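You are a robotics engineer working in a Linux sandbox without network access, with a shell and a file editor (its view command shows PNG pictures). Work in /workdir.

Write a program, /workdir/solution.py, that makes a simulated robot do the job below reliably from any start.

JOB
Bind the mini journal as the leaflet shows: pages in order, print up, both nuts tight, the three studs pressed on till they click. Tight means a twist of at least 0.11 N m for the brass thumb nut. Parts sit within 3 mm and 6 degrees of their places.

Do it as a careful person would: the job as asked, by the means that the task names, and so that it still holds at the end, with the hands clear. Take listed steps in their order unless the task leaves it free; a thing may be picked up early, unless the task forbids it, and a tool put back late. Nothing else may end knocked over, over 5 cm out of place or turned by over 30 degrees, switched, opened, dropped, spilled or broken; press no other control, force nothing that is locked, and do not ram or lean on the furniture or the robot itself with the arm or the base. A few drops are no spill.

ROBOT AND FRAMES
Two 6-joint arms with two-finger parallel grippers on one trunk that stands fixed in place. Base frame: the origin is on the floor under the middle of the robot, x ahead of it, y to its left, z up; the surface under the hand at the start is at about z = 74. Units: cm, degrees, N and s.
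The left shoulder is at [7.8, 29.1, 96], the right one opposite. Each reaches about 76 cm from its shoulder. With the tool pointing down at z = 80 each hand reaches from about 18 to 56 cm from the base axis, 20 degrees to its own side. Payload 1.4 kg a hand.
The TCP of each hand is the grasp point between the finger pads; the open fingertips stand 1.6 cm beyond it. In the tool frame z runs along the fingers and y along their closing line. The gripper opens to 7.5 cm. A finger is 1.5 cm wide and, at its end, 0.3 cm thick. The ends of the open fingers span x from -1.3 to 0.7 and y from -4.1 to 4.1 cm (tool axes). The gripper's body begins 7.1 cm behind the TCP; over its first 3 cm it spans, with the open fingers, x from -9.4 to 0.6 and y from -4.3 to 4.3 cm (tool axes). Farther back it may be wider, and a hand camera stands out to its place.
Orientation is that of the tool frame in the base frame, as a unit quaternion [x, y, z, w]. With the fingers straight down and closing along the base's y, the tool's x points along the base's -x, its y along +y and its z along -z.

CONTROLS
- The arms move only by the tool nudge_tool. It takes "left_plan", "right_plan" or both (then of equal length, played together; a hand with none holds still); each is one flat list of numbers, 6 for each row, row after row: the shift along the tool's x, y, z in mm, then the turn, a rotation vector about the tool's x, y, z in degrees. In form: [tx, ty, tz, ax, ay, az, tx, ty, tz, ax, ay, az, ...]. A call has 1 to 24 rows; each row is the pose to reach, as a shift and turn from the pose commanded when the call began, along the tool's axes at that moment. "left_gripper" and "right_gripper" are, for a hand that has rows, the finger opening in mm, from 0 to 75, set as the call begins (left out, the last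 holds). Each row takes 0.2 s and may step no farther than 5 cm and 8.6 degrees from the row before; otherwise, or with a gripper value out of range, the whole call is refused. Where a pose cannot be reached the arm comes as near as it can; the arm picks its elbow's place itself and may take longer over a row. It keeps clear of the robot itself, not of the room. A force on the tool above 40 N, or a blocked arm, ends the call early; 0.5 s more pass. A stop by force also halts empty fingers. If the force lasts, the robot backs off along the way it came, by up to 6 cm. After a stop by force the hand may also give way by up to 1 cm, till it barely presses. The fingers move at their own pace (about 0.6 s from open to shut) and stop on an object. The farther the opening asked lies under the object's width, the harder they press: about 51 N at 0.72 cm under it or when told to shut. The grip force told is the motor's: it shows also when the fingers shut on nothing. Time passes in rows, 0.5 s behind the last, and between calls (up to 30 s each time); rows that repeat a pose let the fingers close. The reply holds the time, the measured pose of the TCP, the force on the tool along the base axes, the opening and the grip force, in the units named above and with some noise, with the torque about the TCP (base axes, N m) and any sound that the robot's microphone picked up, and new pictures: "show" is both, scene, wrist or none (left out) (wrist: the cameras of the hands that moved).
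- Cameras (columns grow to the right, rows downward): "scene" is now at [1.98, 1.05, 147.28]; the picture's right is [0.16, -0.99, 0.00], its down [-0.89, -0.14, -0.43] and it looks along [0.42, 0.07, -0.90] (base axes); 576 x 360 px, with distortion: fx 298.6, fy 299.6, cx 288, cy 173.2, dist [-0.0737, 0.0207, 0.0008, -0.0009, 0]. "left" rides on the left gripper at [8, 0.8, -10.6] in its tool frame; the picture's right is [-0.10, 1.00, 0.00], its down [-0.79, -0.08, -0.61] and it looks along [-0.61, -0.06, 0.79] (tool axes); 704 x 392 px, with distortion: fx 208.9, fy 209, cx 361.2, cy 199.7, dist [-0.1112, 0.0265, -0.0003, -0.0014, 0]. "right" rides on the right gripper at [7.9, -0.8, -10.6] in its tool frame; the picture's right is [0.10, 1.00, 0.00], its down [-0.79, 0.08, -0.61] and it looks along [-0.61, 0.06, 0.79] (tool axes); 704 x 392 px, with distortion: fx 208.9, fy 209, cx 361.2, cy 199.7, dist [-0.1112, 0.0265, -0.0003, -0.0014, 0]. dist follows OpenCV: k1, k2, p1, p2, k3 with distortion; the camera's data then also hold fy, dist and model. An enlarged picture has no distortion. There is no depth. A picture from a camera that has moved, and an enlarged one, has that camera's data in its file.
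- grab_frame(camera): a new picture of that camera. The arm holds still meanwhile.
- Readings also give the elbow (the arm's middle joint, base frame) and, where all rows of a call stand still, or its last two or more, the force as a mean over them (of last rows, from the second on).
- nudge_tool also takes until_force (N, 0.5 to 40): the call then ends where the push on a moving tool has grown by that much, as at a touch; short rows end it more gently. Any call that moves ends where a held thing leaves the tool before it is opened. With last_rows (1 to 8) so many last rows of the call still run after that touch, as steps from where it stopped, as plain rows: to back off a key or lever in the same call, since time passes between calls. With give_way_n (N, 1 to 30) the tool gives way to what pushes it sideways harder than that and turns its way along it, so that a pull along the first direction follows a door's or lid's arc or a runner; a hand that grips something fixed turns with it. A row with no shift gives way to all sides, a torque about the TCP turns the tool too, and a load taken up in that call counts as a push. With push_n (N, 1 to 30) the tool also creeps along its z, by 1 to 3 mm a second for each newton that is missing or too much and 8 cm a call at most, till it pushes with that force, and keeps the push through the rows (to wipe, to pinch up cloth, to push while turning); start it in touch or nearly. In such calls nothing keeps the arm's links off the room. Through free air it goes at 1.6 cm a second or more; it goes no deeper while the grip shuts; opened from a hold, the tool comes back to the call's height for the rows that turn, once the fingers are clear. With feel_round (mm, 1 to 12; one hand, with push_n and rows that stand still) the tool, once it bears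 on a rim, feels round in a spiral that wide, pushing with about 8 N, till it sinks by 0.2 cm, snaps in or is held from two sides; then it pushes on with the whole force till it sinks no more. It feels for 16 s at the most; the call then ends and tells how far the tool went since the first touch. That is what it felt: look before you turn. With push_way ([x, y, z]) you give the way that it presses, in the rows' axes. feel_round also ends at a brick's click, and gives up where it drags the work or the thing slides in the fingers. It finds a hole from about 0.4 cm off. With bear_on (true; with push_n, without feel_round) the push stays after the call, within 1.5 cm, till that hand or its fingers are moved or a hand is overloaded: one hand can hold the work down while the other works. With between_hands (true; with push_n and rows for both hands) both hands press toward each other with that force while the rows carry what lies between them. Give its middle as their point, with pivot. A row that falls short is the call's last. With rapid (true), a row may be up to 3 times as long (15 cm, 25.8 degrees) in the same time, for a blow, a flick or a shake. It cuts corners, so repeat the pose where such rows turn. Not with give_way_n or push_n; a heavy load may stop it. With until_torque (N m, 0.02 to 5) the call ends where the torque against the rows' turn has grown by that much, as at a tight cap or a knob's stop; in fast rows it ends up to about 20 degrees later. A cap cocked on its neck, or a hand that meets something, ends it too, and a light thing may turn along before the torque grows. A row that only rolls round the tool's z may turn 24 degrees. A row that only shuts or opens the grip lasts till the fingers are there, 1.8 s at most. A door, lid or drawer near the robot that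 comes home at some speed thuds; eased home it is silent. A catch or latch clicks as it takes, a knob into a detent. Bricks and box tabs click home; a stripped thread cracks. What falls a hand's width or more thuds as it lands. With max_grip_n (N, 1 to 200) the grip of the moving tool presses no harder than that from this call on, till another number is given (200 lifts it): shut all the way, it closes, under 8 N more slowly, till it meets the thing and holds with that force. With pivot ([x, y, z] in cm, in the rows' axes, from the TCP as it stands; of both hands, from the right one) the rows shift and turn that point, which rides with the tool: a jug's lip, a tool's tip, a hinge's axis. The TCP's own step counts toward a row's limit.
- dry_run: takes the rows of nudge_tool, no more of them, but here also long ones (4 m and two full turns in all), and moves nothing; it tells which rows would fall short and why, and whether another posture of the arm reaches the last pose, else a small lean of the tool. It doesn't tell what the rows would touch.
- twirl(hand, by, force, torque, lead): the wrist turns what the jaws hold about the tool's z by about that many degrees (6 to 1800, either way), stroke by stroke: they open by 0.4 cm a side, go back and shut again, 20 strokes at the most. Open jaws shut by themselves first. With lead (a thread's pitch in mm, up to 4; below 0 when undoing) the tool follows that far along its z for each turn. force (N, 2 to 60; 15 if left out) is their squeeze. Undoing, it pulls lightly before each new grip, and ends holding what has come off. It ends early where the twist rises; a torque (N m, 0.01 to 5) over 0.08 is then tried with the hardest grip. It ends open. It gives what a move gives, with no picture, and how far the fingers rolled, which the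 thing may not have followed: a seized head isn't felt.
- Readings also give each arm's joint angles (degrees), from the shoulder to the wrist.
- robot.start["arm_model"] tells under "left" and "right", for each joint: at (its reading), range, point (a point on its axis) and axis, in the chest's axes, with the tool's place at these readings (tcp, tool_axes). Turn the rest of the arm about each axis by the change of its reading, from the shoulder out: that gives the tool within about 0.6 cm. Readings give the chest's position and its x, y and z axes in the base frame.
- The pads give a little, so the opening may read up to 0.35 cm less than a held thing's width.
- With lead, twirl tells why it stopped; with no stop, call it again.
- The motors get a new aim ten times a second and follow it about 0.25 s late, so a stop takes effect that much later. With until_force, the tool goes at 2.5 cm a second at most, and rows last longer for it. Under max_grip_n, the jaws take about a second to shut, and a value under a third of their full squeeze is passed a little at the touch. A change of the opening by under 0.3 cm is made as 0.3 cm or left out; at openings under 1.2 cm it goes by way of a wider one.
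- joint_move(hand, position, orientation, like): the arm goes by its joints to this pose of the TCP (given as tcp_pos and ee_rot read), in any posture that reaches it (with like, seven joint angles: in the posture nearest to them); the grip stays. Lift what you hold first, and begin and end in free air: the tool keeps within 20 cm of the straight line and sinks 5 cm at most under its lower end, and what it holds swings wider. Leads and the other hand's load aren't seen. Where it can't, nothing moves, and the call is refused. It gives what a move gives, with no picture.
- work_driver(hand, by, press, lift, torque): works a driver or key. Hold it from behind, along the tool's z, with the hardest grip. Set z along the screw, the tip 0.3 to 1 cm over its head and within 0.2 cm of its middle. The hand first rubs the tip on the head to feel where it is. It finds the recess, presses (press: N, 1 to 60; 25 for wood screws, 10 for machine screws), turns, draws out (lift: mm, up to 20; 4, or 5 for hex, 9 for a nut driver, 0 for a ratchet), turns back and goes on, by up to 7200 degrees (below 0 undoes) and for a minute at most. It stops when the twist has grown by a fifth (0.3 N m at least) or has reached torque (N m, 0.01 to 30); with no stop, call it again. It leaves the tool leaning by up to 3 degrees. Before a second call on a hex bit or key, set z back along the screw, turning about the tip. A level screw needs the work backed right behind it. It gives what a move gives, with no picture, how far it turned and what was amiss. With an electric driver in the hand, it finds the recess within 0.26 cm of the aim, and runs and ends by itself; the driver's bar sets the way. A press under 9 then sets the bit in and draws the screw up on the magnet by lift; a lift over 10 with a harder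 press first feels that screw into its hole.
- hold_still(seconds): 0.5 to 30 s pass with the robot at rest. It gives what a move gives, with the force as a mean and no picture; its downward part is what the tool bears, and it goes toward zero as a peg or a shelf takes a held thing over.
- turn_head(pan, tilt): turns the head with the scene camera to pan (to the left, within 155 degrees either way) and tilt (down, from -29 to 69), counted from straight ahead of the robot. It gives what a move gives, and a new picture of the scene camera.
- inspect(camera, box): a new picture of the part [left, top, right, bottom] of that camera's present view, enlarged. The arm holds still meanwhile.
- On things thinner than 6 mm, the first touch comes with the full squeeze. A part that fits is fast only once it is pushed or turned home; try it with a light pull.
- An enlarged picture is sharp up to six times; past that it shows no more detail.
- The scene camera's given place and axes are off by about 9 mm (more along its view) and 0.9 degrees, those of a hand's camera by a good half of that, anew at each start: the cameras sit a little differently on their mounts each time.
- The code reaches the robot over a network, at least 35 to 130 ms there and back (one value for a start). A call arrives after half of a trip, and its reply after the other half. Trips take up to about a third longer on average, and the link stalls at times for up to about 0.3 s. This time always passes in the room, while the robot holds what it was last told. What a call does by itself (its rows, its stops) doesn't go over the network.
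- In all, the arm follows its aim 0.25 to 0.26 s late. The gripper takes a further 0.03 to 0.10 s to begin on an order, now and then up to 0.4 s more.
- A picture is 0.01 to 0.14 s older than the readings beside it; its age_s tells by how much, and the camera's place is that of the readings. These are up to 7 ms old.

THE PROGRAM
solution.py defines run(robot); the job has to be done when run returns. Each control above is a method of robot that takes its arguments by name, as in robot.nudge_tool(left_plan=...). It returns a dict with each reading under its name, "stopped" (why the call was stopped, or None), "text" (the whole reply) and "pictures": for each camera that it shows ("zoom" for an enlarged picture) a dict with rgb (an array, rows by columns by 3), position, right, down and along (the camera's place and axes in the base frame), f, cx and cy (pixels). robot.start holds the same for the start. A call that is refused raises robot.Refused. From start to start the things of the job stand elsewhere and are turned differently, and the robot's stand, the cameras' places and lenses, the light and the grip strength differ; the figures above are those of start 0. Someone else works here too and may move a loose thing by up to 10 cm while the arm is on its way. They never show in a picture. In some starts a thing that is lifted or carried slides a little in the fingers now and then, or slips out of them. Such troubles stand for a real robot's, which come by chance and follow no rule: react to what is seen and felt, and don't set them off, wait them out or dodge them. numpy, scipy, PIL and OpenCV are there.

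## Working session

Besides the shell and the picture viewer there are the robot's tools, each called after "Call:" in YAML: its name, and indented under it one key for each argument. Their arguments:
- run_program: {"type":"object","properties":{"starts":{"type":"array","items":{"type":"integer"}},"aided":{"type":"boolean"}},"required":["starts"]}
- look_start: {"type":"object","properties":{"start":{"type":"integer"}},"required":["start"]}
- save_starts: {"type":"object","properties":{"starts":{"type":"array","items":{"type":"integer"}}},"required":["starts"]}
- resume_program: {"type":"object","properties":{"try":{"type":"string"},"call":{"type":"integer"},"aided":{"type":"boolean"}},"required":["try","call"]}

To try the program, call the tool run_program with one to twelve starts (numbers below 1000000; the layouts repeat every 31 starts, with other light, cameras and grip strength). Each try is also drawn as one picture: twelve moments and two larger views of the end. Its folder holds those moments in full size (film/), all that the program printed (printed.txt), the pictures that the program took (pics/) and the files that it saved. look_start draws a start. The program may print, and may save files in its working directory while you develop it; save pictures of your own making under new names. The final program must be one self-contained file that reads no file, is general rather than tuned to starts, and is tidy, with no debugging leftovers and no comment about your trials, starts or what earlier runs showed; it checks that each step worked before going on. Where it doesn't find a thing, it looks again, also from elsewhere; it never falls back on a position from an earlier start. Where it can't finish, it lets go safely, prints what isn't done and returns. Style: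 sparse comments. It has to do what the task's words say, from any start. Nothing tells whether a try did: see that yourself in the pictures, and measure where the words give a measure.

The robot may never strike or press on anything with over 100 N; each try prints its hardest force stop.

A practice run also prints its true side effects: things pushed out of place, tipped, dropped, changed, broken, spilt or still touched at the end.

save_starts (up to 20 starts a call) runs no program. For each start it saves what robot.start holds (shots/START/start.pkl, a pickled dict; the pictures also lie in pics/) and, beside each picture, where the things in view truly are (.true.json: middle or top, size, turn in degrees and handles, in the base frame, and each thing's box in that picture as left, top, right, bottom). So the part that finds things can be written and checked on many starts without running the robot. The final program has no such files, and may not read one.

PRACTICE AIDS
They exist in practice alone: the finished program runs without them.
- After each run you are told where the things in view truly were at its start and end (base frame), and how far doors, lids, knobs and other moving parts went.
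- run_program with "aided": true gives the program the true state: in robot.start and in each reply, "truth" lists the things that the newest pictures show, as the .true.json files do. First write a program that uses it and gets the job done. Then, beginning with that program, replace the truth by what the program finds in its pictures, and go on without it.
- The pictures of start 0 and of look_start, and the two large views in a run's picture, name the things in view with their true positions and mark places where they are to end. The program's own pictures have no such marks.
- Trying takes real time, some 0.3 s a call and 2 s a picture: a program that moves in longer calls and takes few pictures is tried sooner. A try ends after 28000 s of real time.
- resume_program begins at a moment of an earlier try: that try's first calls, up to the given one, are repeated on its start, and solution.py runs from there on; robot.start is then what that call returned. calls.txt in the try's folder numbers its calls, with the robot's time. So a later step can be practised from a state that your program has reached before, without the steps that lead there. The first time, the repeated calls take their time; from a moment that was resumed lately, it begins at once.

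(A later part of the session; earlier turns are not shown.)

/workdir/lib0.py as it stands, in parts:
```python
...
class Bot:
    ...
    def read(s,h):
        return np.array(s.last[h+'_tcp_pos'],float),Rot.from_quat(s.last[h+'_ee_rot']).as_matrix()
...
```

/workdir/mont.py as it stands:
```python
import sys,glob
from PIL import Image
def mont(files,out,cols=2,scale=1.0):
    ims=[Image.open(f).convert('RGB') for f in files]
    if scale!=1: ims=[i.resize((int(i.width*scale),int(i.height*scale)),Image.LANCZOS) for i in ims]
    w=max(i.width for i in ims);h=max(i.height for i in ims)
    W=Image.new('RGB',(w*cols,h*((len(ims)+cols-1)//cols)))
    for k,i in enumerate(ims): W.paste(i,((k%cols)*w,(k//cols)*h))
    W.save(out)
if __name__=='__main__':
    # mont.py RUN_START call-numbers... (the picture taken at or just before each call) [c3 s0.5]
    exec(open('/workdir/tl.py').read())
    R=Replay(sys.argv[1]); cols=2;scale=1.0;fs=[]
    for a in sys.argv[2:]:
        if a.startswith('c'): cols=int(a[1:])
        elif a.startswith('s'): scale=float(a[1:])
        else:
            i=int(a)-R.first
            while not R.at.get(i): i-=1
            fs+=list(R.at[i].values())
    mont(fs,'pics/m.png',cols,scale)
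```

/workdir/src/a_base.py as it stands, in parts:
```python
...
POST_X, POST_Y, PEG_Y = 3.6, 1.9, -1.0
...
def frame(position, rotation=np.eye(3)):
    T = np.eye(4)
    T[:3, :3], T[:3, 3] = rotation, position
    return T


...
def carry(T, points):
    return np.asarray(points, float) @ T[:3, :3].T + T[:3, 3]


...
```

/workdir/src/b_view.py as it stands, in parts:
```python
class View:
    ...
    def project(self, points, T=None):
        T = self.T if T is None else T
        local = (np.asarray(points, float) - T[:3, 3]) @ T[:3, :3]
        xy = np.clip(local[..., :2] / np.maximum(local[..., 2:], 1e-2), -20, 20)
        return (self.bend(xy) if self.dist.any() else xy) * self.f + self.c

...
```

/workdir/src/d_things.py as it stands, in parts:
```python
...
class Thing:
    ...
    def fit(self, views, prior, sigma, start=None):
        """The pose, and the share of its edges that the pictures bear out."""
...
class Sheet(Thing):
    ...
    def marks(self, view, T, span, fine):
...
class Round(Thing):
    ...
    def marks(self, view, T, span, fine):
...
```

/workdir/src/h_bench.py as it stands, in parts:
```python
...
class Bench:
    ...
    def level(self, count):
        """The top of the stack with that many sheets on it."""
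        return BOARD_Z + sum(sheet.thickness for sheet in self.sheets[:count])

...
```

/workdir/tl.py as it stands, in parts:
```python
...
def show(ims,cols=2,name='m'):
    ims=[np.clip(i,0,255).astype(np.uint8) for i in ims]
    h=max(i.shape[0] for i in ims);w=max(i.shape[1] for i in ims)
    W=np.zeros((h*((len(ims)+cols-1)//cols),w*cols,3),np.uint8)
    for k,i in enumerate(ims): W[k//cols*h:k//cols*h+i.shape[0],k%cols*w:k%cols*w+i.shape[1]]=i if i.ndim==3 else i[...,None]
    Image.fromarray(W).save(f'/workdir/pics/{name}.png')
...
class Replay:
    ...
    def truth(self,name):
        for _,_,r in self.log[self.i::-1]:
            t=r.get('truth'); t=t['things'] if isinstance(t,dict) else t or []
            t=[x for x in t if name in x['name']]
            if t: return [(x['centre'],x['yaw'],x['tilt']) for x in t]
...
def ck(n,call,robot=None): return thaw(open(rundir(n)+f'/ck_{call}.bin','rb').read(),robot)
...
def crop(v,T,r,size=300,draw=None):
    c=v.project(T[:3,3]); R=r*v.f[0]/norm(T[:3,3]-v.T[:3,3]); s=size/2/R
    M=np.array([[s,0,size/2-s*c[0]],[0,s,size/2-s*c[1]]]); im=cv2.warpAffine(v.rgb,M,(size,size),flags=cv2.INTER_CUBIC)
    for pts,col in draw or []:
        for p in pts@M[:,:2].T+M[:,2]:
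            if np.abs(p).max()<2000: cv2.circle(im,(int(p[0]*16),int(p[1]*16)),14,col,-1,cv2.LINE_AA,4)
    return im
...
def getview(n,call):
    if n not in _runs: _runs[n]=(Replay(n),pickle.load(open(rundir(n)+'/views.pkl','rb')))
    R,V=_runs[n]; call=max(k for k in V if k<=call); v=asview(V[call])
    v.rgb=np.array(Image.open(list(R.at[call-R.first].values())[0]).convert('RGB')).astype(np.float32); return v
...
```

```bash
cd /workdir; cat /tmp/bash_jobs.1000/4a0ab3c35c0e/stdout /tmp/bash_jobs.1000/4a0ab3c35c0e/stderr
```

```text
layout 0 [37.5  8.5]
  far nu [16.   5.4] t90: l l15 y19 b66 c0.4 w1.8+1.6 low-0.50 -> l15 [-7. -7.] t90 | l l-35 y-60 b64 c0.6 w1.8+1.6 low-0.50 -> l51 [ 1. 32.] t4 | l l0 y3 b100 c0.6 w1.8+1.6 low-0.25 -> seat c0.0 y-29 x1.3 strokes l l14 120
  blue s [-14.  -39.7] t0: r l-5 y294 b150 c1.7 w1.5+1.6 low-0.25 -> l-5 [-7. -7.] t0 | l l0 y360 b92 c1.2 w1.5+1.6 low-0.25 -> seat c0.0 y-39 x1.3
  red st [-15.9  -3.8] t82: l l-35 y-22 b74 c4.9 w0.9+1.6 low0.25 -> l5 [-10.  -7.] t90 | l l0 y379 b96 c0.4 w1.9+1.6 low-0.25 -> l0 [-10.   0.] t90 | l l49 y300 b140 c1.0 w1.9+1.6 low-0.50 -> l-35 [-10.  -8.] t6 | l l0 y363 b98 c1.2 w1.9+1.6 low-0.25 -> seat c0.1 y-48 x1.3
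layout 1 [42.5  8.5]
  blue s [-15.9 -26.1] t0: r l-5 y-31 b130 c2.1 w1.5+1.6 low-0.25 -> l-5 [-13.  -3.] t0 | l l0 y365 b102 c1.2 w1.5+1.6 low-0.25 -> seat c0.0 y-34 x1.3
  missing green stud
layout 10 [42.5  8.5]
  near n [ 18.  -15.4] t180: r l47 y17 b84 c2.9 w1.8+1.6 low-0.25 -> l-35 [ -2. -31.] t98 | r l-35 y-120 b128 c0.9 w1.8+1.6 low-0.50 -> l51 [-13.  -8.] t4 | l l0 y360 b92 c0.5 w1.8+1.6 low-0.25 -> seat c0.0 y-31 x1.3 strokes l l14 120
  red st [15.9 -3.2] t90: l l25 y25 b42 c1.6 w1.9+1.6 low-0.50 -> l25 [-12.  -3.] t90 | l l-35 y-60 b76 c0.6 w1.9+1.6 low-0.50 -> l51 [-3. 32.] t4 | l l0 y4 b97 c1.2 w1.9+1.6 low-0.25 -> seat c0.3 y-99 x1.3
layout 17 [42.5  8.5]
  near n [16.2 -7.5] t90: l l40 y29 b62 c1.1 w1.8+1.6 low-0.50 -> l40 [-12.  -6.] t90 | l l-35 y-61 b66 c0.6 w1.8+1.6 low-0.50 -> l51 [-3. 32.] t4 | l l0 y4 b97 c0.6 w1.8+1.6 low-0.25 -> seat c0.0 y-31 x1.3 strokes l l14 120
  missing blue stud
layout 23 [47.5 -1.5]
  blue s [-15.5 -36.4] t84: r l20 y17 b147 c2.2 w1.5+1.6 low-0.50 -> l-35 [ -7. -34.] t29 | r l5 y360 b106 c1.3 w1.5+1.6 low-0.25 -> seat c0.8 y86 x1.3
layout 25 [52.5  8.5]
  near n [16.8 -8.2] t0: r l51 y-6 b27 c5.3 w1.8+1.6 low-0.00 -> l51 [-14.  -8.] t0 | l l0 y360 b63 c0.5 w1.8+1.6 low-0.25 -> seat c0.6 y45 x1.3 strokes l l14 120
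  far nu [-16.6  -9.4] t90: r l51 y-44 b127 c1.2 w1.8+1.6 low-0.50 -> l-35 [-13.  -6.] t4 | l l20 y360 b98 c0.8 w1.8+1.6 low-0.25 -> seat c2.5 y-21 x1.3 strokes l l26 80
  blue s [ -0.8 -35.2] t0: r l0 y316 b61 c1.4 w1.5+1.6 low-0.25 -> l0 [-13.  -7.] t0 | l l10 y360 b82 c1.4 w1.5+1.6 low-0.25 -> seat c1.1 y-43 x1.3
layout 27 [37.5  3.5]
  far nu [16.  -9.5] t90: r l20 y-27 b60 c0.5 w1.8+1.6 low-0.50 -> l20 [ -3. -14.] t90 | r l-35 y-60 b73 c0.6 w1.8+1.6 low-0.50 -> l51 [-11.  -1.] t4 | l l0 y341 b104 c0.6 w1.8+1.6 low-0.25 -> seat c0.0 y-35 x1.3 strokes l l14 120
  blue s [-16.1 -32.7] t0: r l-30 y-3 b126 c3.7 w1.5+1.6 low-0.25 -> l-30 [-10.  -3.] t0 | l l0 y364 b98 c1.2 w1.5+1.6 low-0.25 -> seat c0.0 y-45 x1.3
  green  [-16.2 -18.6] t0: r l-30 y-44 b117 c2.4 w1.7+1.6 low-0.25 -> l-30 [-10.  -3.] t0 | l l0 y364 b98 c1.2 w1.7+1.6 low-0.25 -> seat c0.0 y-41 x1.3
layout 8 [52.5  8.5]
  near n [ 16.3 -12.6] t0: r l47 y-12 b35 c2.2 w1.8+1.6 low-0.25 -> l47 [-13.  -5.] t0 | l l0 y357 b73 c0.6 w1.8+1.6 low-0.25 -> seat c0.6 y45 x1.3 strokes l l14 120
  blue s [ -9.1 -36.8] t0: r l0 y-3 b92 c1.2 w1.5+1.6 low-0.25 -> l0 [-13.  -7.] t0 | l l10 y360 b82 c1.4 w1.5+1.6 low-0.25 -> seat c1.1 y-43 x1.3
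  green  [-16.5   0.6] t180: l l51 y385 b149 c1.6 w1.7+1.6 low-0.25 -> l-35 [-12.   8.] t94 | r l51 y-17 b97 c0.7 w1.7+1.6 low-0.50 -> l-35 [-13.  -6.] t4 | l l15 y360 b90 c1.5 w1.7+1.6 low-0.25 -> seat c2.0 y-26 x1.3
layout 30 [47.5 -6.5]
  blue s [-11.9 -39.7] t180: r l-35 y309 b71 c1.3 w1.5+1.6 low-0.25 -> l51 [ -8. -32.] t94 | r l-35 y60 b73 c0.6 w1.5+1.6 low-0.50 -> l51 [ -9. -35.] t4 | r l0 y359 b97 c1.2 w1.5+1.6 low-0.25 -> seat c0.2 y81 x1.3
layout 12 [47.5 -6.5]
layout 9 [47.5  3.5]
  near n [13.7 -6.3] t0: r l40 y4 b64 c1.0 w1.8+1.6 low-0.25 -> l40 [-13.  -4.] t0 | l l0 y356 b75 c0.6 w1.8+1.6 low-0.25 -> seat c0.2 y17 x1.3 strokes l l14 120

real	13m34.766s
user	13m13.686s
sys	0m0.254s
```

```bash
cd /workdir && grep -v "line \|watch" runs/040_start6/dbg.txt | cut -c1-170 | head -120
```

```text
[9 13]    spot green stud 0.77 [-8.98 -7.17 75.35]
[15 33] posts [-3.6   1.93] [3.6  1.95] 0.83 0.68 70
[22 47] posts [-3.58  1.92] [3.59 1.94] 0.82 0.67 75
[22 47] world [-46.56   1.28] ('near nut', [-13.0, 6.9]) ('far nut', [5.1, -8.6]) ('blue stud', [10.3, -37.4]) ('green stud', [-9.0, -7.2]) ('red stud', [17.0, -14.3])
[22 47] CHECKPOINT 22
[22 47] == red page 1.4 left lean 20.0 [-0.6  0.   1.4] None
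[26 58]    lying [-7.52 23.02 75.82] [0.3  1.39 0.03] 0.85 30
[28 60]    lying [-7.5  23.03 75.82] [0.31 0.97 0.1 ] 0.86 19
[30 62]    took 5.56 depth 0.23
[49 83]    dip [-0.03  0.02 -0.32 -0.04  0.06 -0.22] [-0.8, 0.5, -0.2]
[53 88]    laid [ 0.05 -0.06  0.01  0.05 -0.02  0.04] [ 0.13 -0.24  0.5 ] 0.83 55
[53 88] posts [-3.57  1.93] [3.65 1.96] 0.87 0.83 55
[53 88] DONE red page
[53 88] CHECKPOINT 53
[53 88] == yellow page 0.9 right lean 15.0 [-0.46  0.    1.4 ] None
[57 100]    lying [  7.51 -13.9   75.89] [-0.01  0.25 -0.03] 1.0 38
[59 101]    lying [  7.51 -13.91  75.88] [-0.03  0.23 -0.03] 0.99 28
[63 106]    took 5.35 depth 0.17
[69 113]    dip [-0.08 -0.03 -0.26 -0.08 -0.05 -0.31] [-1.2, -0.7, 0.0]
[73 118]    laid [-0.11 -0.02 -0.01 -0.11 -0.03 -0.  ] [ 0.04 -0.05  0.15] 0.89 74
[73 118] posts [-3.6   1.95] [3.55 1.92] 0.62 0.65 74
[73 118] DONE yellow page
[73 118] CHECKPOINT 73
[73 118] == blue page 1.4 left lean 20.0 [-0.6  0.   1.4] None
[77 129]    lying [ 7.45 32.13 75.6 ] [0.19 0.28 0.05] 1.0 0
[79 131]    lying [ 7.52 32.04 75.86] [-0.21  0.09 -0.04] 1.0 9
[82 134]    took 5.56 depth 0.27
[120 173]    dip [-0.08  0.07 -0.34 -0.09  0.06 -0.47] [0.3, -1.0, 0.3]
[124 178]    laid [ 0.04 -0.02  0.    0.04 -0.04  0.  ] [ 0.07  0.01 -0.41] 0.93 68
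[124 178] posts [-3.6   1.93] [3.62 1.9 ] 0.82 0.88 68
[124 178] DONE blue page
[124 178] CHECKPOINT 124
[124 178] == brown page 0.9 right lean 15.0 [-0.46  0.    1.26] None
[128 188]    lying [ -7.45 -22.94  75.96] [ 0.17 -0.13 -0.02] 0.91 54
[130 190]    lying [ -7.44 -22.94  75.98] [-0.12 -0.2   0.04] 0.9 39
[132 192]    took 5.42 depth 0.34
[166 228]    dip [-0.08 -0.04 -0.4  -0.08 -0.09 -0.61] [-1.3, -1.6, -0.2]
[170 234]    laid [0.06 0.08 0.   0.06 0.07 0.  ] [ 0.02  0.02 -0.27] 0.85 96
[170 234] posts [-3.61  1.93] [3.6  1.91] 0.82 0.85 96
[170 234] DONE brown page
[170 234] CHECKPOINT 170
[170 234] == pink page 1.4 left lean 20.0 [-0.6  0.   1.4] None
[174 245]    lying [ 7.52 14.01 75.86] [ 0.1  -0.01  0.03] 1.0 31
[176 247]    lying [ 7.52 14.01 75.86] [-0.09 -0.05  0.01] 1.0 25
[181 252]    took 5.56 depth 0.27
[187 260]    dip [-0.11  0.11 -0.43 -0.11  0.1  -0.48] [-0.6, -0.5, -0.5]
[191 264]    laid [-0.08  0.07 -0.   -0.08  0.07 -0.01] [ 0.05  0.01 -0.14] 0.91 76
[191 264] posts [-3.62  1.96] [3.58 1.97] 0.97 0.98 76
[191 264] DONE pink page
[191 264] CHECKPOINT 191
[191 264] == green page 1.4 left lean 20.0 [-0.6  0.   1.4] None
[194 269]    lying [-7.5  32.13 75.89] [ 0.22  0.1  -0.02] 0.94 49
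[196 271]    lying [-7.5  32.13 75.87] [0.2  0.21 0.01] 0.9 29
[198 273]    took 5.32 depth 0.3
[206 283]    dip [-0.09  0.08 -0.31 -0.09  0.05 -0.32] [-0.8, 0.7, -1.5]
[210 287]    laid [-0.07  0.04 -0.   -0.07  0.07 -0.01] [0.19 0.1  0.3 ] 0.81 76
[210 287] posts [-3.64  1.99] [3.6 2. ] 0.83 1.0 76
[210 287] DONE green page
[210 287] CHECKPOINT 210
[210 287] == orange page 0.99 right lean 15.0 [-0.46  0.    1.4 ] None
[214 299]    lying [ -7.47 -13.95  75.86] [ 0.07  0.02 -0.02] 0.97 72
[216 301]    lying [ -7.48 -13.96  75.87] [0.01 0.06 0.  ] 0.91 45
[218 303]    took 5.46 depth 0.4
[228 315]    dip [-0.1  -0.04 -0.24 -0.1  -0.12 -0.31] [0.0, -0.1, 0.1]
[232 319]    laid [ 0.01  0.05 -0.    0.01  0.02 -0.01] [-0.02  0.08 -0.07] 0.9 102
[232 319] posts [-3.63  1.98] [3.58 1.97] 0.6 0.5 102
[232 319] DONE orange page
[232 319] CHECKPOINT 232
[232 319] == purple page 1.4 left lean 20.0 [-0.6  0.   1.4] None
[236 330]    lying [ 7.53 23.1  75.87] [-0.09  0.22 -0.03] 0.97 42
[238 332]    lying [ 7.51 23.1  75.87] [ 0.05  0.31 -0.07] 0.87 32
[240 334]    took 5.35 depth 0.2
[282 379]    dip [-0.22  0.06  0.06 -0.22  0.03  0.06] [-2.3, 2.4, 0.0]
[305 402]    dip [-0.06  0.09 -0.37 -0.07  0.05 -0.41] [-2.4, 1.5, -0.1]
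[309 407]    laid [-0.08  0.04 -0.   -0.08  0.04  0.  ] [-0.08 -0.05 -0.08] 0.83 80
[309 407] posts [-3.63  1.98] [3.58 2.  ] 0.92 0.93 80
[309 407] DONE purple page
[309 407] CHECKPOINT 309
[309 407] == teal page 1.4 left lean 20.0 [-0.6  0.   1.4] None
[312 413]    lying [-7.47 14.02 75.85] [0.   0.11 0.03] 0.84 62
[314 415]    lying [-7.47 14.02 75.85] [0.03 0.09 0.05] 0.82 37
[316 418]    took 5.53 depth 0.33
[332 437]    dip [-0.08  0.05 -0.29 -0.08  0.04 -0.39] [-3.2, 2.1, -0.5]
[336 442]    laid [ 0.05 -0.08 -0.    0.05 -0.07 -0.02] [0.14 0.13 0.15] 0.74 87
[336 442] posts [-3.6   1.96] [3.6  1.96] 1.0 0.9 87
[336 442] DONE teal page
[336 442] CHECKPOINT 336
[336 442] == cover 1.03 right lean 15.0 [-0.46  0.    1.32] None
[340 453]    lying [  7.47 -23.    76.  ] [0.32 0.41 0.09] 0.92 48
[342 455]    lying [  7.45 -23.01  76.  ] [0.46 0.44 0.11] 0.91 36
[345 458]    took 5.71 depth 0.25
[353 468]    dip [ 0.   -0.04 -0.43  0.   -0.03 -0.44] [0.4, 0.2, -0.7]
[357 473]    laid [-0.13 -0.06 -0.   -0.13 -0.02 -0.02] [0.01 0.17 0.27] 0.88 118
[357 473] posts [-3.65  1.94] [3.54 1.95] 0.77 0.97 118
[357 473] DONE cover
[357 473] CHECKPOINT 357
[357 473] == spine strip 1.4 right lean 20.0 [-0.6  0.   1.4] None
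[360 478]    lying [  7.59 -31.46  75.83] [ 0.58 -0.41 -0.04] 0.89 39
[362 480]    lying [  7.51 -31.47  75.9 ] [ 0.05 -0.01 -0.01] 0.93 27
[364 482]    took 1.75 depth 0.39
[375 496]    dip [-0.09 -0.09 -0.4  -0.09 -0.08 -0.49] [1.6, 1.3, 0.1]
[379 500]    laid [-0.37 -0.04  0.64 -0.38 -0.01  0.4 ] [-0.38  1.9   0.3 ] 0.84 108
[379 500] posts [-3.62  1.94] [3.6  1.94] 1.0 1.0 108
[379 500] == spine strip 0.93 left lean 15.0 [-0.46  0.    1.4 ] None
[383 512]    lying [-0.59  1.96 80.68] [0.01 1.42 0.31] 0.75 96
[385 514]    lying [-0.56  1.96 80.56] [ 0.31 -0.43  0.27] 0.74 71
[387 518] TROUBLE the fingers missed the spine strip
[390 522] == spine strip 0.93 left lean 15.0 [-0.46  0.    1.4 ] None
[393 524]    lying [-0.47  2.06 80.67] [ 0.74  2.4  -0.07] 0.82 85
[395 527]    lying [-0.34  2.03 80.52] [ 0.31  2.1  -0.21] 0.75 71
[397 529]    took 1.71 depth 0.48
[398 531] TROUBLE the left hand was stopped: stopped in row 5 (left hand): the held thing left the tool; the commanded pose is now the measured one
[407 541]    spot spine strip 0.46 [21.25 14.25 75.86]
[407 541]    spot green stud 0.73 [-8.97 -7.17 75.35]
[409 551]    sweep 13 -5 0.84 [ 6.75  6.25 75.86]
[409 551] == spine strip 1.81 left lean 20.0 [0.9 0.  1.4] [-7.5 12.9]
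[414 568]    lying [ 5.33  4.06 74.38] [ 4.13  2.03 -0.84] 0.7 39
[414 568] TROUBLE there is no way to take the spine strip
[417 576] TROUBLE there is no way to take the spine strip
[420 583] TROUBLE there is no way to take the spine strip
```

```bash
cd /workdir && sed -n '/DONE cover/,$p' runs/040_start6/dbg.txt | cut -c1-170 | head -24; echo; sed -n '/DONE cover/,$p' runs/040_start3/dbg.txt | cut -c1-170 | head -40; echo;  sed -n '/DONE pink/,$p' runs/040_start14/dbg.txt | cut -c1-170 | head -30; echo;  sed -n '/DONE teal/,$p' runs/040_start7/dbg.txt | cut -c1-170 | head -36
```

```text
[357 473] DONE cover
[357 473] CHECKPOINT 357
[357 473] == spine strip 1.4 right lean 20.0 [-0.6  0.   1.4] None
[360 478]    lying [  7.59 -31.46  75.83] [ 0.58 -0.41 -0.04] 0.89 39
[362 480]    lying [  7.51 -31.47  75.9 ] [ 0.05 -0.01 -0.01] 0.93 27
[364 482]    watch [  7.47 -31.56  75.93] slip [-0.09  0.02 -0.03  0.01  0.17 -0.19] 0.89 27
[364 482]    took 1.75 depth 0.39
[366 486]    watch [-0.08  2.17 83.02] slip [ 0.   -0.   -0.    0.01  0.02  0.02] 0.82 84
[366 486]    line [ 5.4   1.06 -0.43  5.4   0.78  0.54 -3.92  0.07 -0.19 -0.02] 57.8
[368 488]    watch [ 0.19  2.06 82.03] slip [ 0.   -0.   -0.    0.    0.08  0.01] 0.79 79
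[368 488]    line [-0.55  0.27 -0.07 -0.55  0.41  0.09 -0.94 -0.09  0.    0.01] 60.2
[373 494]    watch [ 0.12  2.06 81.83] slip [ 0.   -0.    0.   -0.    0.01  0.02] 0.84 80
[373 494]    line [-0.22  0.04 -0.07 -0.22 -0.05  0.1  -0.35 -0.09 -0.08 -0.01] 60.5
[375 496]    watch [-0.14  1.86 80.71] slip [0.01 0.01 0.01 0.   0.01 0.03] 0.79 77
[375 496]    dip [-0.09 -0.09 -0.4  -0.09 -0.08 -0.49] [1.6, 1.3, 0.1]
[379 500]    laid [-0.37 -0.04  0.64 -0.38 -0.01  0.4 ] [-0.38  1.9   0.3 ] 0.84 108
[379 500] posts [-3.62  1.94] [3.6  1.94] 1.0 1.0 108
[379 500] == spine strip 0.93 left lean 15.0 [-0.46  0.    1.4 ] None
[383 512]    lying [-0.59  1.96 80.68] [0.01 1.42 0.31] 0.75 96
[385 514]    lying [-0.56  1.96 80.56] [ 0.31 -0.43  0.27] 0.74 71
[387 518] TROUBLE the fingers missed the spine strip
[390 522] == spine strip 0.93 left lean 15.0 [-0.46  0.    1.4 ] None
[393 524]    lying [-0.47  2.06 80.67] [ 0.74  2.4  -0.07] 0.82 85
[395 527]    lying [-0.34  2.03 80.52] [ 0.31  2.1  -0.21] 0.75 71

[277 383] DONE cover
[277 383] CHECKPOINT 277
[277 383] == spine strip -0.6 right lean 0.0 [0.  0.  1.3] None
[280 389]    lying [  7.45 -31.48  76.01] [0.47 0.43 0.06] 0.93 43
[282 390]    lying [  7.45 -31.48  75.96] [ 0.3  -0.    0.03] 0.94 32
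[286 395]    watch [  7.47 -31.43  75.94] slip [ 0.01  0.03  0.02  0.01 -0.08  0.12] 0.95 33
[286 395]    took 1.76 depth 0.32
[288 400]    watch [-0.11  2.12 83.13] slip [-0.   -0.01 -0.01 -0.    0.05 -0.1 ] 0.89 130
[288 400]    line [ 7.34  3.02 -0.74  7.34  3.05  0.64 -4.25  0.05 -0.28  0.  ] 74.0
[290 402]    watch [-0.03  2.04 81.43] slip [-0.    0.   -0.   -0.    0.   -0.04] 0.89 117
[290 402]    line [ 0.5  -0.34  0.    0.5  -0.2  -0.    0.83  0.08 -0.13  0.01] 76.3
[294 406]    watch [-0.12  1.96 80.8 ] slip [ 0.02  0.    0.01 -0.    0.04 -0.04] 0.87 118
[294 406]    dip [-0.04  0.01 -0.34 -0.04 -0.01 -0.37] [0.1, 0.9, 0.4]
[298 410]    laid [-0.07 -0.    0.66 -0.07  0.05  0.4 ] [1.49 2.1  0.58] 0.79 153
[298 410] posts [-3.63  1.96] [3.58 1.98] 0.93 0.95 153
[309 424]    laid [-0.34 -0.    1.47 -0.37  0.    0.83] [-0.23  5.03  0.22] 0.85 158
[309 424] posts [-3.63  1.96] [3.57 1.98] 0.98 0.98 158
[309 424] == spine strip -0.6 right lean 0.0 [0.  0.  1.3] None
[312 428]    lying [-0.35  1.95 81.29] [-0.58  6.12  0.34] 0.82 150
[314 430]    lying [-0.38  1.92 81.19] [0.18 5.1  0.1 ] 0.82 125
[317 436] TROUBLE the fingers missed the spine strip
[320 439] == spine strip -0.6 right lean 0.0 [0.  0.  1.3] None
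[323 442]    lying [-0.39  1.94 81.16] [0.29 4.45 0.17] 0.79 146
[325 444]    lying [-0.38  1.93 81.  ] [0.51 3.34 0.08] 0.79 122
[328 449] TROUBLE the fingers missed the spine strip
[331 453] == spine strip -0.6 right lean 0.0 [0.  0.  1.3] None
[334 455]    lying [-0.42  1.95 81.08] [0.44 3.55 0.26] 0.8 148
[334 455] == spine strip -0.6 right lean 0.0 [0.  0.  1.3] None
[337 458]    lying [-0.36  1.94 81.1 ] [0.29 4.32 0.29] 0.77 149
[339 461]    lying [-0.41  1.93 81.06] [0.52 3.65 0.11] 0.84 120
[340 464] TROUBLE the fingers missed the spine strip
[343 468] == spine strip -0.6 right lean 0.0 [0.  0.  1.3] None
[346 470]    lying [-0.31  1.94 81.12] [0.33 5.04 0.21] 0.89 144
[348 472]    lying [-0.31  1.92 81.1 ] [-0.02  4.97  0.14] 0.91 122
[350 477] TROUBLE the fingers missed the spine strip
[353 480] == spine strip -0.6 right lean 0.0 [0.  0.  1.3] None
[356 482]    lying [-0.31  1.94 81.21] [0.69 5.79 0.22] 0.86 147
[358 484]    lying [-0.38  1.9  81.19] [0.97 5.09 0.1 ] 0.81 125
[361 490] TROUBLE the fingers missed the spine strip
[364 493] == spine strip -0.6 right lean 0.0 [0.  0.  1.3] None

[153 211] DONE pink page
[153 211] CHECKPOINT 153
[153 211] == green page -0.6 left lean 0.0 [0.  0.  1.3] None
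[156 217]    lying [-7.5  32.14 75.9 ] [ 0.07  0.12 -0.02] 0.98 39
[158 219]    lying [-7.52 32.13 75.9 ] [ 1.13  0.32 -0.01] 0.98 32
[160 221]    watch [-7.5  31.99 75.87] slip [-0.04 -0.02  0.    0.11  0.09 -0.56] 0.92 30
[160 221]    took 5.34 depth 0.26
[161 226] TROUBLE the left hand was stopped: stopped in row 20 (left hand): the held thing left the tool; the commanded pose is now the measured one
[170 236]    spot green page 0.46 [ 0.5   0.25 79.3 ]
[172 249]    sweep 13 -5 0.04 [ 8.5  0.  79.3]
[174 252]    sweep 13 5 0.03 [ 18.75 -21.25  75.86]
[176 254]    sweep 0 0 0.43 [ 0.25  0.   79.3 ]
[178 258]    sweep -12 0 0.26 [-0.25  0.   79.3 ]
[181 268]    sweep 5 -24 0.05 [ 7.5  -0.25 79.3 ]
[184 277]    sweep 5 24 0.04 [15.5  -8.5  75.86]
[184 277] == green page 1.4 left lean 0.0 [0.   0.   1.54] None
[187 284]    lying [-0.2  -0.06 80.3 ] [24.92  0.02 -0.07] 0.93 80
[187 284] TROUBLE there is no way to take the green page
[189 288] TROUBLE there is no way to take the green page
[191 291] TROUBLE there is no way to take the green page
[193 294] TROUBLE there is no way to take the green page
[195 297] TROUBLE there is no way to take the green page
[197 300] TROUBLE there is no way to take the green page
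[199 302] TROUBLE there is no way to take the green page
[201 305] TROUBLE there is no way to take the green page
[203 308] TROUBLE there is no way to take the green page
[205 311] TROUBLE there is no way to take the green page
[207 314] TROUBLE there is no way to take the green page
[209 317] TROUBLE there is no way to take the green page
[211 320] TROUBLE there is no way to take the green page

[289 362] DONE teal page
[289 362] CHECKPOINT 289
[289 362] == cover 0.4 left lean 40.0 [-1.13  0.    1.19] [-7.5  23.88]
[292 374]    lying [  7.41 -23.01  76.  ] [0.26 0.31 0.06] 0.94 23
[294 376]    lying [  7.45 -22.98  75.97] [0.11 0.2  0.38] 0.91 14
[296 378]    watch [  7.56 -22.78  75.94] slip [ 0.12  0.    0.04 -0.06 -0.08  0.58] 0.85 14
[296 378]    took 5.71 depth 0.68
[299 385]    watch [-7.77 23.85 77.03] slip [ 0.   -0.01  0.01 -0.06 -0.16 -0.16] 0.86 13
[301 387]    set down [-7.61 23.68 76.01] 0.31 [ 0.1   0.17  0.05  0.19 -0.34  0.31]
[303 390] == cover -0.6 left lean 0.0 [0.   0.   1.22] None
[306 395]    lying [-7.65 23.65 76.02] [ 0.07  0.55 -0.69] 0.93 48
[308 397]    lying [-7.67 23.65 76.03] [ 0.47  0.71 -0.65] 0.89 44
[310 399]    watch [-7.61 23.57 75.95] slip [ 0.03 -0.02  0.03  0.04  0.    0.2 ] 0.92 44
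[310 399]    took 5.75 depth 0.21
[311 403] TROUBLE the left hand was stopped: stopped in row 14 (left hand): the held thing left the tool; the commanded pose is now the measured one
[320 413]    spot cover 0.59 [-17.25  40.75  75.94]
[322 424]    sweep 13 -5 0.47 [18.   15.5  75.94]
[324 427]    sweep 13 5 0.49 [19.25 25.25 75.94]
[326 430]    sweep 0 0 0.6 [18.5  -1.   75.94]
[328 433]    sweep -12 0 0.48 [-17.    16.25  75.94]
[331 443]    sweep 5 -24 0.56 [18.25 12.75 75.94]
[334 453]    sweep 5 24 0.5 [ 2.75 41.5  75.94]
[334 453] TROUBLE there is no way to take the cover
[337 460] TROUBLE there is no way to take the cover
[340 465] TROUBLE there is no way to take the cover
[343 470] TROUBLE there is no way to take the cover
[346 475] TROUBLE there is no way to take the cover
[348 480] TROUBLE there is no way to take the cover
[350 484] TROUBLE there is no way to take the cover
[352 488] TROUBLE there is no way to take the cover
[354 492] TROUBLE there is no way to take the cover
[356 495] TROUBLE there is no way to take the cover
[358 499] TROUBLE there is no way to take the cover
[360 503] TROUBLE there is no way to take the cover
[362 507] TROUBLE there is no way to take the cover
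[364 511] TROUBLE there is no way to take the cover
```

```bash
cd /workdir && cat > t40.py <<'EOF'
exec(open('tl.py').read())
for n,calls in (('40_14',(160,161,162)),('40_7',(310,311,312)),('40_6',(397,398))):
    R=Replay(n)
    for c in calls:
        name,k,r=R.log[c]
        print(n,c,name,{a:(len(b)//6 if 'plan' in a else b) for a,b in k.items()})
        if 'left_tcp_pos' in r: print('   ',r['left_tcp_pos'],r['left_contact_force'],r['left_grip_width'],r['left_finger_force'],r.get('heard'),r['stopped'])
        t=r.get('truth'); 
        if t: 
            t=t['things'] if isinstance(t,dict) else t
            print('   ',[(x['name'],x['centre'],x['tilt']) for x in t if ('green page' in x['name'] and '14' in n) or ('rose' in x['name'] and '_7' in n)])
EOF
python3 t40.py; python3 mont.py 40_3 294 298 309 312 c2 s0.9
```

```text
40_14 160 inspect {'camera': 'left', 'box': [163, 58, 543, 270]}
    [('green page', [35.0, 45.5, 75.8], 0)]
40_14 161 nudge_tool {'left_plan': 21, 'give_way_n': 30}
    [42.2, 12.94, 84.42] [-0.6, 0.1, -0.2] 4.27 0.0 None stopped in row 20 (left hand): the held thing left the tool; the commanded pose is now the measured one
    [('green page', [42.3, 13.4, 80.3], 25)]
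40_14 162 nudge_tool {'left_plan': 1, 'left_gripper': 0.0}
    [42.24, 12.98, 84.44] [2.2, -1.1, -0.3] 3.08 0.0 None None
    [('green page', [42.3, 13.4, 80.3], 25)]
40_7 310 inspect {'camera': 'left', 'box': [155, 51, 546, 269]}
    [('rose-printed cover', [39.9, 37.1, 76.0], 0)]
40_7 311 nudge_tool {'left_plan': 16, 'give_way_n': 30}
    [47.41, 13.75, 84.6] [-0.8, 0.1, 0.3] 4.56 0.1 None stopped in row 14 (left hand): the held thing left the tool; the commanded pose is now the measured one
    [('rose-printed cover', [47.7, 18.1, 77.5], 57)]
40_7 312 nudge_tool {'left_plan': 1, 'left_gripper': 0.0}
    [47.23, 13.78, 84.68] [1.4, -1.2, -0.3] 3.06 0.0 None None
    [('rose-printed cover', [47.7, 18.1, 77.5], 57)]
40_6 397 inspect {'camera': 'left', 'box': [171, 65, 551, 276]}
    []
40_6 398 nudge_tool {'left_plan': 8, 'give_way_n': 30}
    [46.6, -0.5, 86.19] [-2.8, 2.7, -0.8] 1.15 0.0 None stopped in row 5 (left hand): the held thing left the tool; the commanded pose is now the measured one
    []
```

View /workdir/pics/m.png

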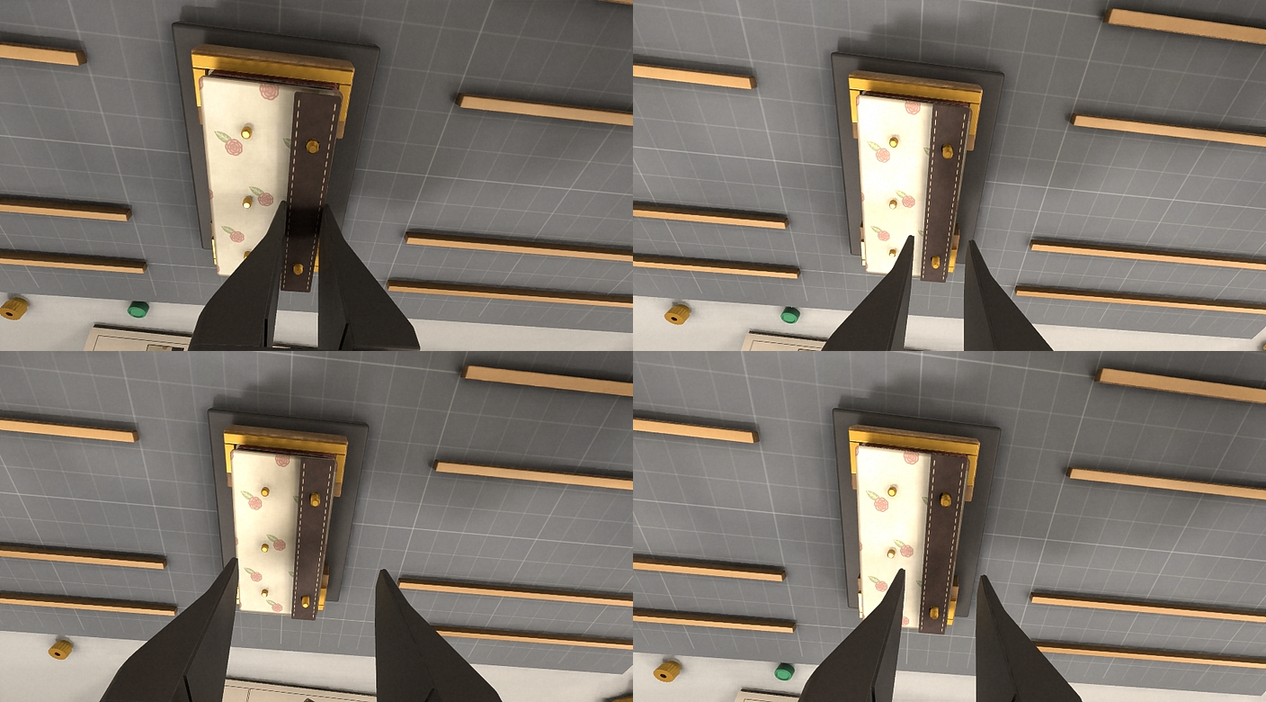

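```bash
cd /workdir && cat > t41.py <<'EOF'
exec(open('tl.py').read())
ims=[]
for n,c,ckn in (('40_3',298,277),('40_3',309,277),('40_6',379,357)):
    b=ck(n,ckn); s=b.sheets[-1]; v=getview(n,c)
    seat=b.board@frame([0,POST_Y-s.holes[0,1],b.level(11)])
    p,_,e,out,found,w=s.marks(v,seat,5,True)
    ims.append(crop(v,seat,6.5,620,[(v.project(carry(seat,p)),(0,255,255)),(found[w>0],(255,0,255))]))
    print(s.fit([v],seat,[0.1, 0.1, 0.03, 0.3, 0.3, 1])[1],s.shares)
    R=Replay(n); R.i=c; print(R.truth('spine'))
show(ims,3)
EOF
python3 t41.py
```

```text
0.6722222222222222 [0.63 0.9  0.   1.   0.81 0.69]
[([37.4, -4.6, 80.3], -90.0, 0)]
0.6719246031746032 [0.53 0.9  0.29 1.   0.88 0.44]
[([37.4, -4.6, 80.3], -90.0, 0)]
0.7583333333333333 [0.67 0.63 1.   1.   0.75 0.5 ]
[([47.5, 0.4, 80.0], -90.0, 0)]
```

View /workdir/pics/m.png

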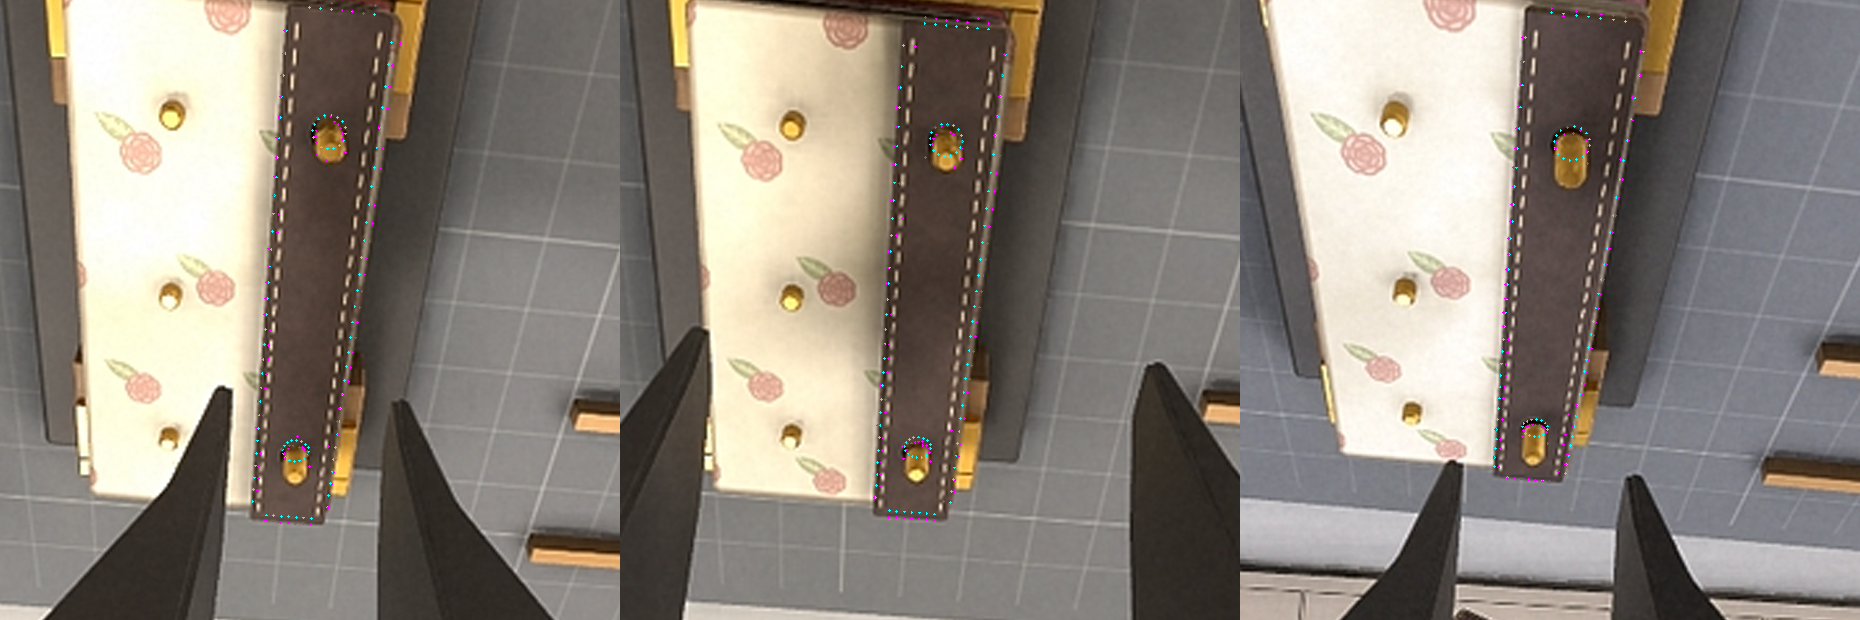

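```bash
cd /workdir && cat > t42.py <<'EOF'
exec(open('tl.py').read())
R=Replay('40_3')
for c in range(290,330):
    name,k,r=R.log[c]
    t=r.get('truth'); t=(t['things'] if isinstance(t,dict) else t) or []
    s='right'
    print(c,name,r.get(s+'_tcp_pos'),r.get(s+'_contact_force'),r.get(s+'_grip_width'),r.get('heard'),[(x['name'][:6],x['centre'],x['tilt'],x['yaw']) for x in t if 'spine' in x['name'] or 'rose' in x['name'] or 'back' in x['name']])
print([x for x in R.log[298][2]['truth'] if 'spine' in x['name'] or 'jig' in x['name']] if not isinstance(R.log[298][2]['truth'],dict) else R.log[298][2]['truth'].keys())
EOF
python3 t42.py; ls runs/040_start3/film | head -20
```

```text
290 inspect None None None None [('rose-p', [37.4, -6.4, 80.0], 0, -90.0), ('dark s', [37.5, -4.5, 81.3], 0, -90.0)]
291 nudge_tool [37.58, -4.99, 82.21] [0.5, 0.3, -0.5] 1.76 None [('rose-p', [37.4, -6.4, 80.0], 0, -90.0), ('dark s', [37.4, -4.6, 80.8], 0, -90.0)]
292 nudge_tool [37.6, -4.96, 82.18] [0.6, 0.4, 0.5] 1.76 None [('rose-p', [37.4, -6.4, 80.0], 0, -90.0), ('dark s', [37.4, -4.6, 80.8], 0, -90.0)]
293 nudge_tool [37.64, -4.96, 82.07] [0.1, 0.9, 0.4] 1.76 None [('rose-p', [37.4, -6.4, 80.0], 0, -90.0), ('dark s', [37.4, -4.6, 80.7], 0, -90.0)]
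294 inspect None None None None [('rose-p', [37.4, -6.4, 80.0], 0, -90.0), ('dark s', [37.4, -4.6, 80.7], 0, -90.0)]
295 nudge_tool [37.6, -4.98, 81.91] [1.2, 1.6, -0.2] 1.76 None [('rose-p', [37.4, -6.4, 80.0], 0, -90.0), ('dark s', [37.4, -4.6, 80.5], 0, -90.0)]
296 nudge_tool [37.65, -4.98, 81.9] [0.2, 0.4, -0.9] 2.66 None [('rose-p', [37.4, -6.4, 80.0], 0, -90.0), ('dark s', [37.4, -4.6, 80.3], 0, -90.0)]
297 nudge_tool [37.72, -5.01, 85.76] [2.0, 1.9, -0.2] 2.66 None [('rose-p', [37.4, -6.4, 80.0], 0, -90.0), ('dark s', [37.4, -4.6, 80.3], 0, -90.0)]
298 inspect None None None None [('rose-p', [37.4, -6.4, 80.0], 0, -90.0), ('dark s', [37.4, -4.6, 80.3], 0, -90.0)]
299 nudge_tool [36.52, -4.91, 84.38] [1.4, 1.5, -0.4] 0.0 None [('rose-p', [37.4, -6.4, 80.0], 0, -90.0), ('dark s', [37.4, -4.6, 80.3], 0, -90.0)]
300 inspect None None None None [('rose-p', [37.4, -6.4, 80.0], 0, -90.0), ('dark s', [37.4, -4.6, 80.3], 0, -90.0)]
301 nudge_tool [36.54, -4.99, 83.36] [1.5, 1.0, 0.0] 0.0 None [('rose-p', [37.4, -6.4, 80.0], 0, -90.0), ('dark s', [37.4, -4.6, 80.3], 0, -90.0)]
302 inspect None None None None [('rose-p', [37.4, -6.4, 80.0], 0, -90.0), ('dark s', [37.4, -4.6, 80.3], 0, -90.0)]
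303 nudge_tool [36.66, -4.8, 83.34] [1.3, 0.8, -0.6] 0.0 None [('rose-p', [37.4, -6.4, 80.0], 0, -90.0), ('dark s', [37.4, -4.6, 80.3], 0, -90.0)]
304 nudge_tool [36.28, -4.97, 82.11] [0.0, -0.8, 1.0] 0.0 None [('rose-p', [37.4, -6.4, 80.0], 0, -90.0), ('dark s', [37.4, -4.6, 80.3], 0, -90.0)]
305 nudge_tool [36.23, -4.99, 82.12] [-1.0, -1.2, 0.8] 0.0 None [('rose-p', [37.4, -6.4, 80.0], 0, -90.0), ('dark s', [37.4, -4.6, 80.3], 0, -90.0)]
306 nudge_tool [36.31, -5.0, 82.12] [0.4, 0.4, 2.3] 0.0 None [('rose-p', [37.4, -6.4, 80.0], 0, -90.0), ('dark s', [37.4, -4.6, 80.3], 0, -90.0)]
307 nudge_tool [36.37, -5.01, 86.18] [-0.6, -0.7, -0.2] 0.0 None [('rose-p', [37.4, -6.4, 80.0], 0, -90.0), ('dark s', [37.4, -4.6, 80.3], 0, -90.0)]
308 nudge_tool [36.33, -5.0, 86.18] [-1.5, -0.2, -0.5] 7.0 None [('rose-p', [37.4, -6.4, 80.0], 0, -90.0), ('dark s', [37.4, -4.6, 80.3], 0, -90.0)]
309 inspect None None None None [('rose-p', [37.4, -6.4, 80.0], 0, -90.0), ('dark s', [37.4, -4.6, 80.3], 0, -90.0), ('journa', [37.5, -6.4, 79.5], 0, -90.0)]
310 nudge_tool [37.39, -4.82, 85.2] [2.1, 1.7, 0.6] 3.7 None [('rose-p', [37.4, -6.4, 80.0], 0, -90.0), ('dark s', [37.4, -4.6, 80.3], 0, -90.0), ('journa', [37.5, -6.4, 79.5], 0, -90.0)]
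311 joint_move [37.36, -4.85, 85.17] [0.9, 0.4, -0.1] 3.7 None [('rose-p', [37.4, -6.4, 80.0], 0, -90.0), ('dark s', [37.4, -4.6, 80.3], 0, -90.0), ('journa', [37.5, -6.4, 79.5], 0, -90.0)]
312 inspect None None None None [('rose-p', [37.4, -6.4, 80.0], 0, -90.0), ('dark s', [37.4, -4.6, 80.3], 0, -90.0)]
313 nudge_tool [37.28, -4.86, 82.81] [-1.3, -1.4, -0.2] 3.7 None [('rose-p', [37.4, -6.4, 80.0], 0, -90.0), ('dark s', [37.4, -4.6, 80.3], 0, -90.0)]
314 inspect None None None None [('rose-p', [37.4, -6.4, 80.0], 0, -90.0), ('dark s', [37.4, -4.6, 80.3], 0, -90.0)]
315 nudge_tool [37.43, -4.8, 82.71] [1.7, 1.0, -0.2] 3.7 None [('rose-p', [37.4, -6.4, 80.0], 0, -90.0), ('dark s', [37.4, -4.6, 80.3], 0, -90.0)]
316 nudge_tool [37.19, -5.0, 82.62] [-1.1, -0.7, 0.1] 3.7 None [('rose-p', [37.4, -6.4, 80.0], 0, -90.0), ('dark s', [37.4, -4.6, 80.3], 0, -90.0)]
317 nudge_tool [37.32, -4.88, 82.62] [1.2, 1.0, 0.6] 0.0 None [('rose-p', [37.4, -6.4, 80.0], 0, -90.0), ('dark s', [37.4, -4.6, 80.3], 0, -90.0)]
318 nudge_tool [37.31, -4.88, 82.63] [0.6, 0.0, -0.2] 0.8 None [('rose-p', [37.4, -6.4, 80.0], 0, -90.0), ('dark s', [37.4, -4.6, 80.3], 0, -90.0)]
319 nudge_tool [37.33, -4.84, 85.6] [-1.3, -1.6, -0.5] 0.8 None [('rose-p', [37.4, -6.4, 80.0], 0, -90.0), ('dark s', [37.4, -4.6, 80.3], 0, -90.0)]
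320 joint_move [37.35, -4.82, 85.59] [0.3, 1.2, -0.5] 0.8 None [('rose-p', [37.4, -6.4, 80.0], 0, -90.0), ('dark s', [37.4, -4.6, 80.3], 0, -90.0)]
321 nudge_tool [37.01, -5.11, 84.64] [-2.5, -1.1, -1.5] 3.7 None [('rose-p', [37.4, -6.4, 80.0], 0, -90.0), ('dark s', [37.4, -4.6, 80.3], 0, -90.0)]
322 joint_move [37.06, -5.12, 84.69] [-0.3, 0.0, 0.6] 3.7 None [('rose-p', [37.4, -6.4, 80.0], 0, -90.0), ('dark s', [37.4, -4.6, 80.3], 0, -90.0)]
323 inspect None None None None [('rose-p', [37.4, -6.4, 80.0], 0, -90.0), ('dark s', [37.4, -4.6, 80.3], 0, -90.0)]
324 nudge_tool [37.28, -4.99, 82.61] [-0.9, -1.6, 0.8] 3.7 None [('rose-p', [37.4, -6.4, 80.0], 0, -90.0), ('dark s', [37.4, -4.6, 80.3], 0, -90.0)]
325 inspect None None None None [('rose-p', [37.4, -6.4, 80.0], 0, -90.0), ('dark s', [37.4, -4.6, 80.3], 0, -90.0)]
326 nudge_tool [37.35, -4.94, 82.53] [2.5, 1.9, -1.1] 3.7 None [('rose-p', [37.4, -6.4, 80.0], 0, -90.0), ('dark s', [37.4, -4.6, 80.3], 0, -90.0)]
327 nudge_tool [37.3, -4.97, 82.53] [0.0, -1.0, 0.1] 3.7 None [('rose-p', [37.4, -6.4, 80.0], 0, -90.0), ('dark s', [37.4, -4.6, 80.3], 0, -90.0)]
328 nudge_tool [37.25, -4.93, 82.47] [1.5, 1.6, 0.5] 0.0 None [('rose-p', [37.4, -6.4, 80.0], 0, -90.0), ('dark s', [37.4, -4.6, 80.3], 0, -90.0)]
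329 nudge_tool [37.18, -4.98, 82.54] [-0.3, 0.4, -0.7] 0.8 None [('rose-p', [37.4, -6.4, 80.0], 0, -90.0), ('dark s', [37.4, -4.6, 80.3], 0, -90.0)]
[{'name': 'dark spine strip', 'centre': [37.4, -4.6, 80.3], 'size': [1.8, 11.2, 0.2], 'yaw': -90.0, 'tilt': 0, 'foot_top_z': [80.2, 80.4]}]
00_0s.png
01_24s.png
02_55s.png
03_93s.png
04_118s.png
05_148s.png
06_186s.png
07_234s.png
08_293s.png
09_413s.png
10_512s.png
11_607s.png
```

```bash
cd /workdir
grep -n "TROUBLE\|took" runs/035_start10/dbg.txt | cut -c1-160 | head; cat > x6.py <<'EOF'


def run(robot):
    def st(r):
        t = [x for x in r["truth"] if "spine" in x["name"]]
        return r["right_tcp_pos"], r["right_contact_force"], [(x["foot_top_z"], x["centre"][:2], x["tilt"]) for x in t]
    out = open("dbg.txt", "w")
    for d in (3, 3, 4, 5, 5):
        r = robot.nudge_tool(right_plan=[0, 0, d / 2, 0, 0, 0, 0, 0, d, 0, 0, 0, 0, 0, d, 0, 0, 0], give_way_n=30)
        print("down", d, st(r), file=out)
    r = robot.nudge_tool(right_plan=[0, 0, -12, 0, 0, 0], give_way_n=30)
    print("up", st(r), file=out)
    for dx, dy in ((-2, 0), (-2, 0), (-2, 0), (3, 0), (3, 0), (3, 0), (-3, 0), (0, 3), (0, 3), (0, -4), (0, -4), (0, -4)):
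        r = robot.nudge_tool(right_plan=[dx, dy, 0, 0, 0, 0] * 2, give_way_n=30)
        print("side", dx, dy, st(r), file=out)
EOF
cp x6.py solution.py
```

```text
14:[35 58]    took 5.54 depth 0.3
31:[61 90]    took 5.38 depth 0.18
46:[83 118]    took 5.56 depth 0.3
47:[84 122] TROUBLE the left hand was stopped: stopped in row 16 (left hand): the held thing left the tool; the commanded pose is now the measured one
```

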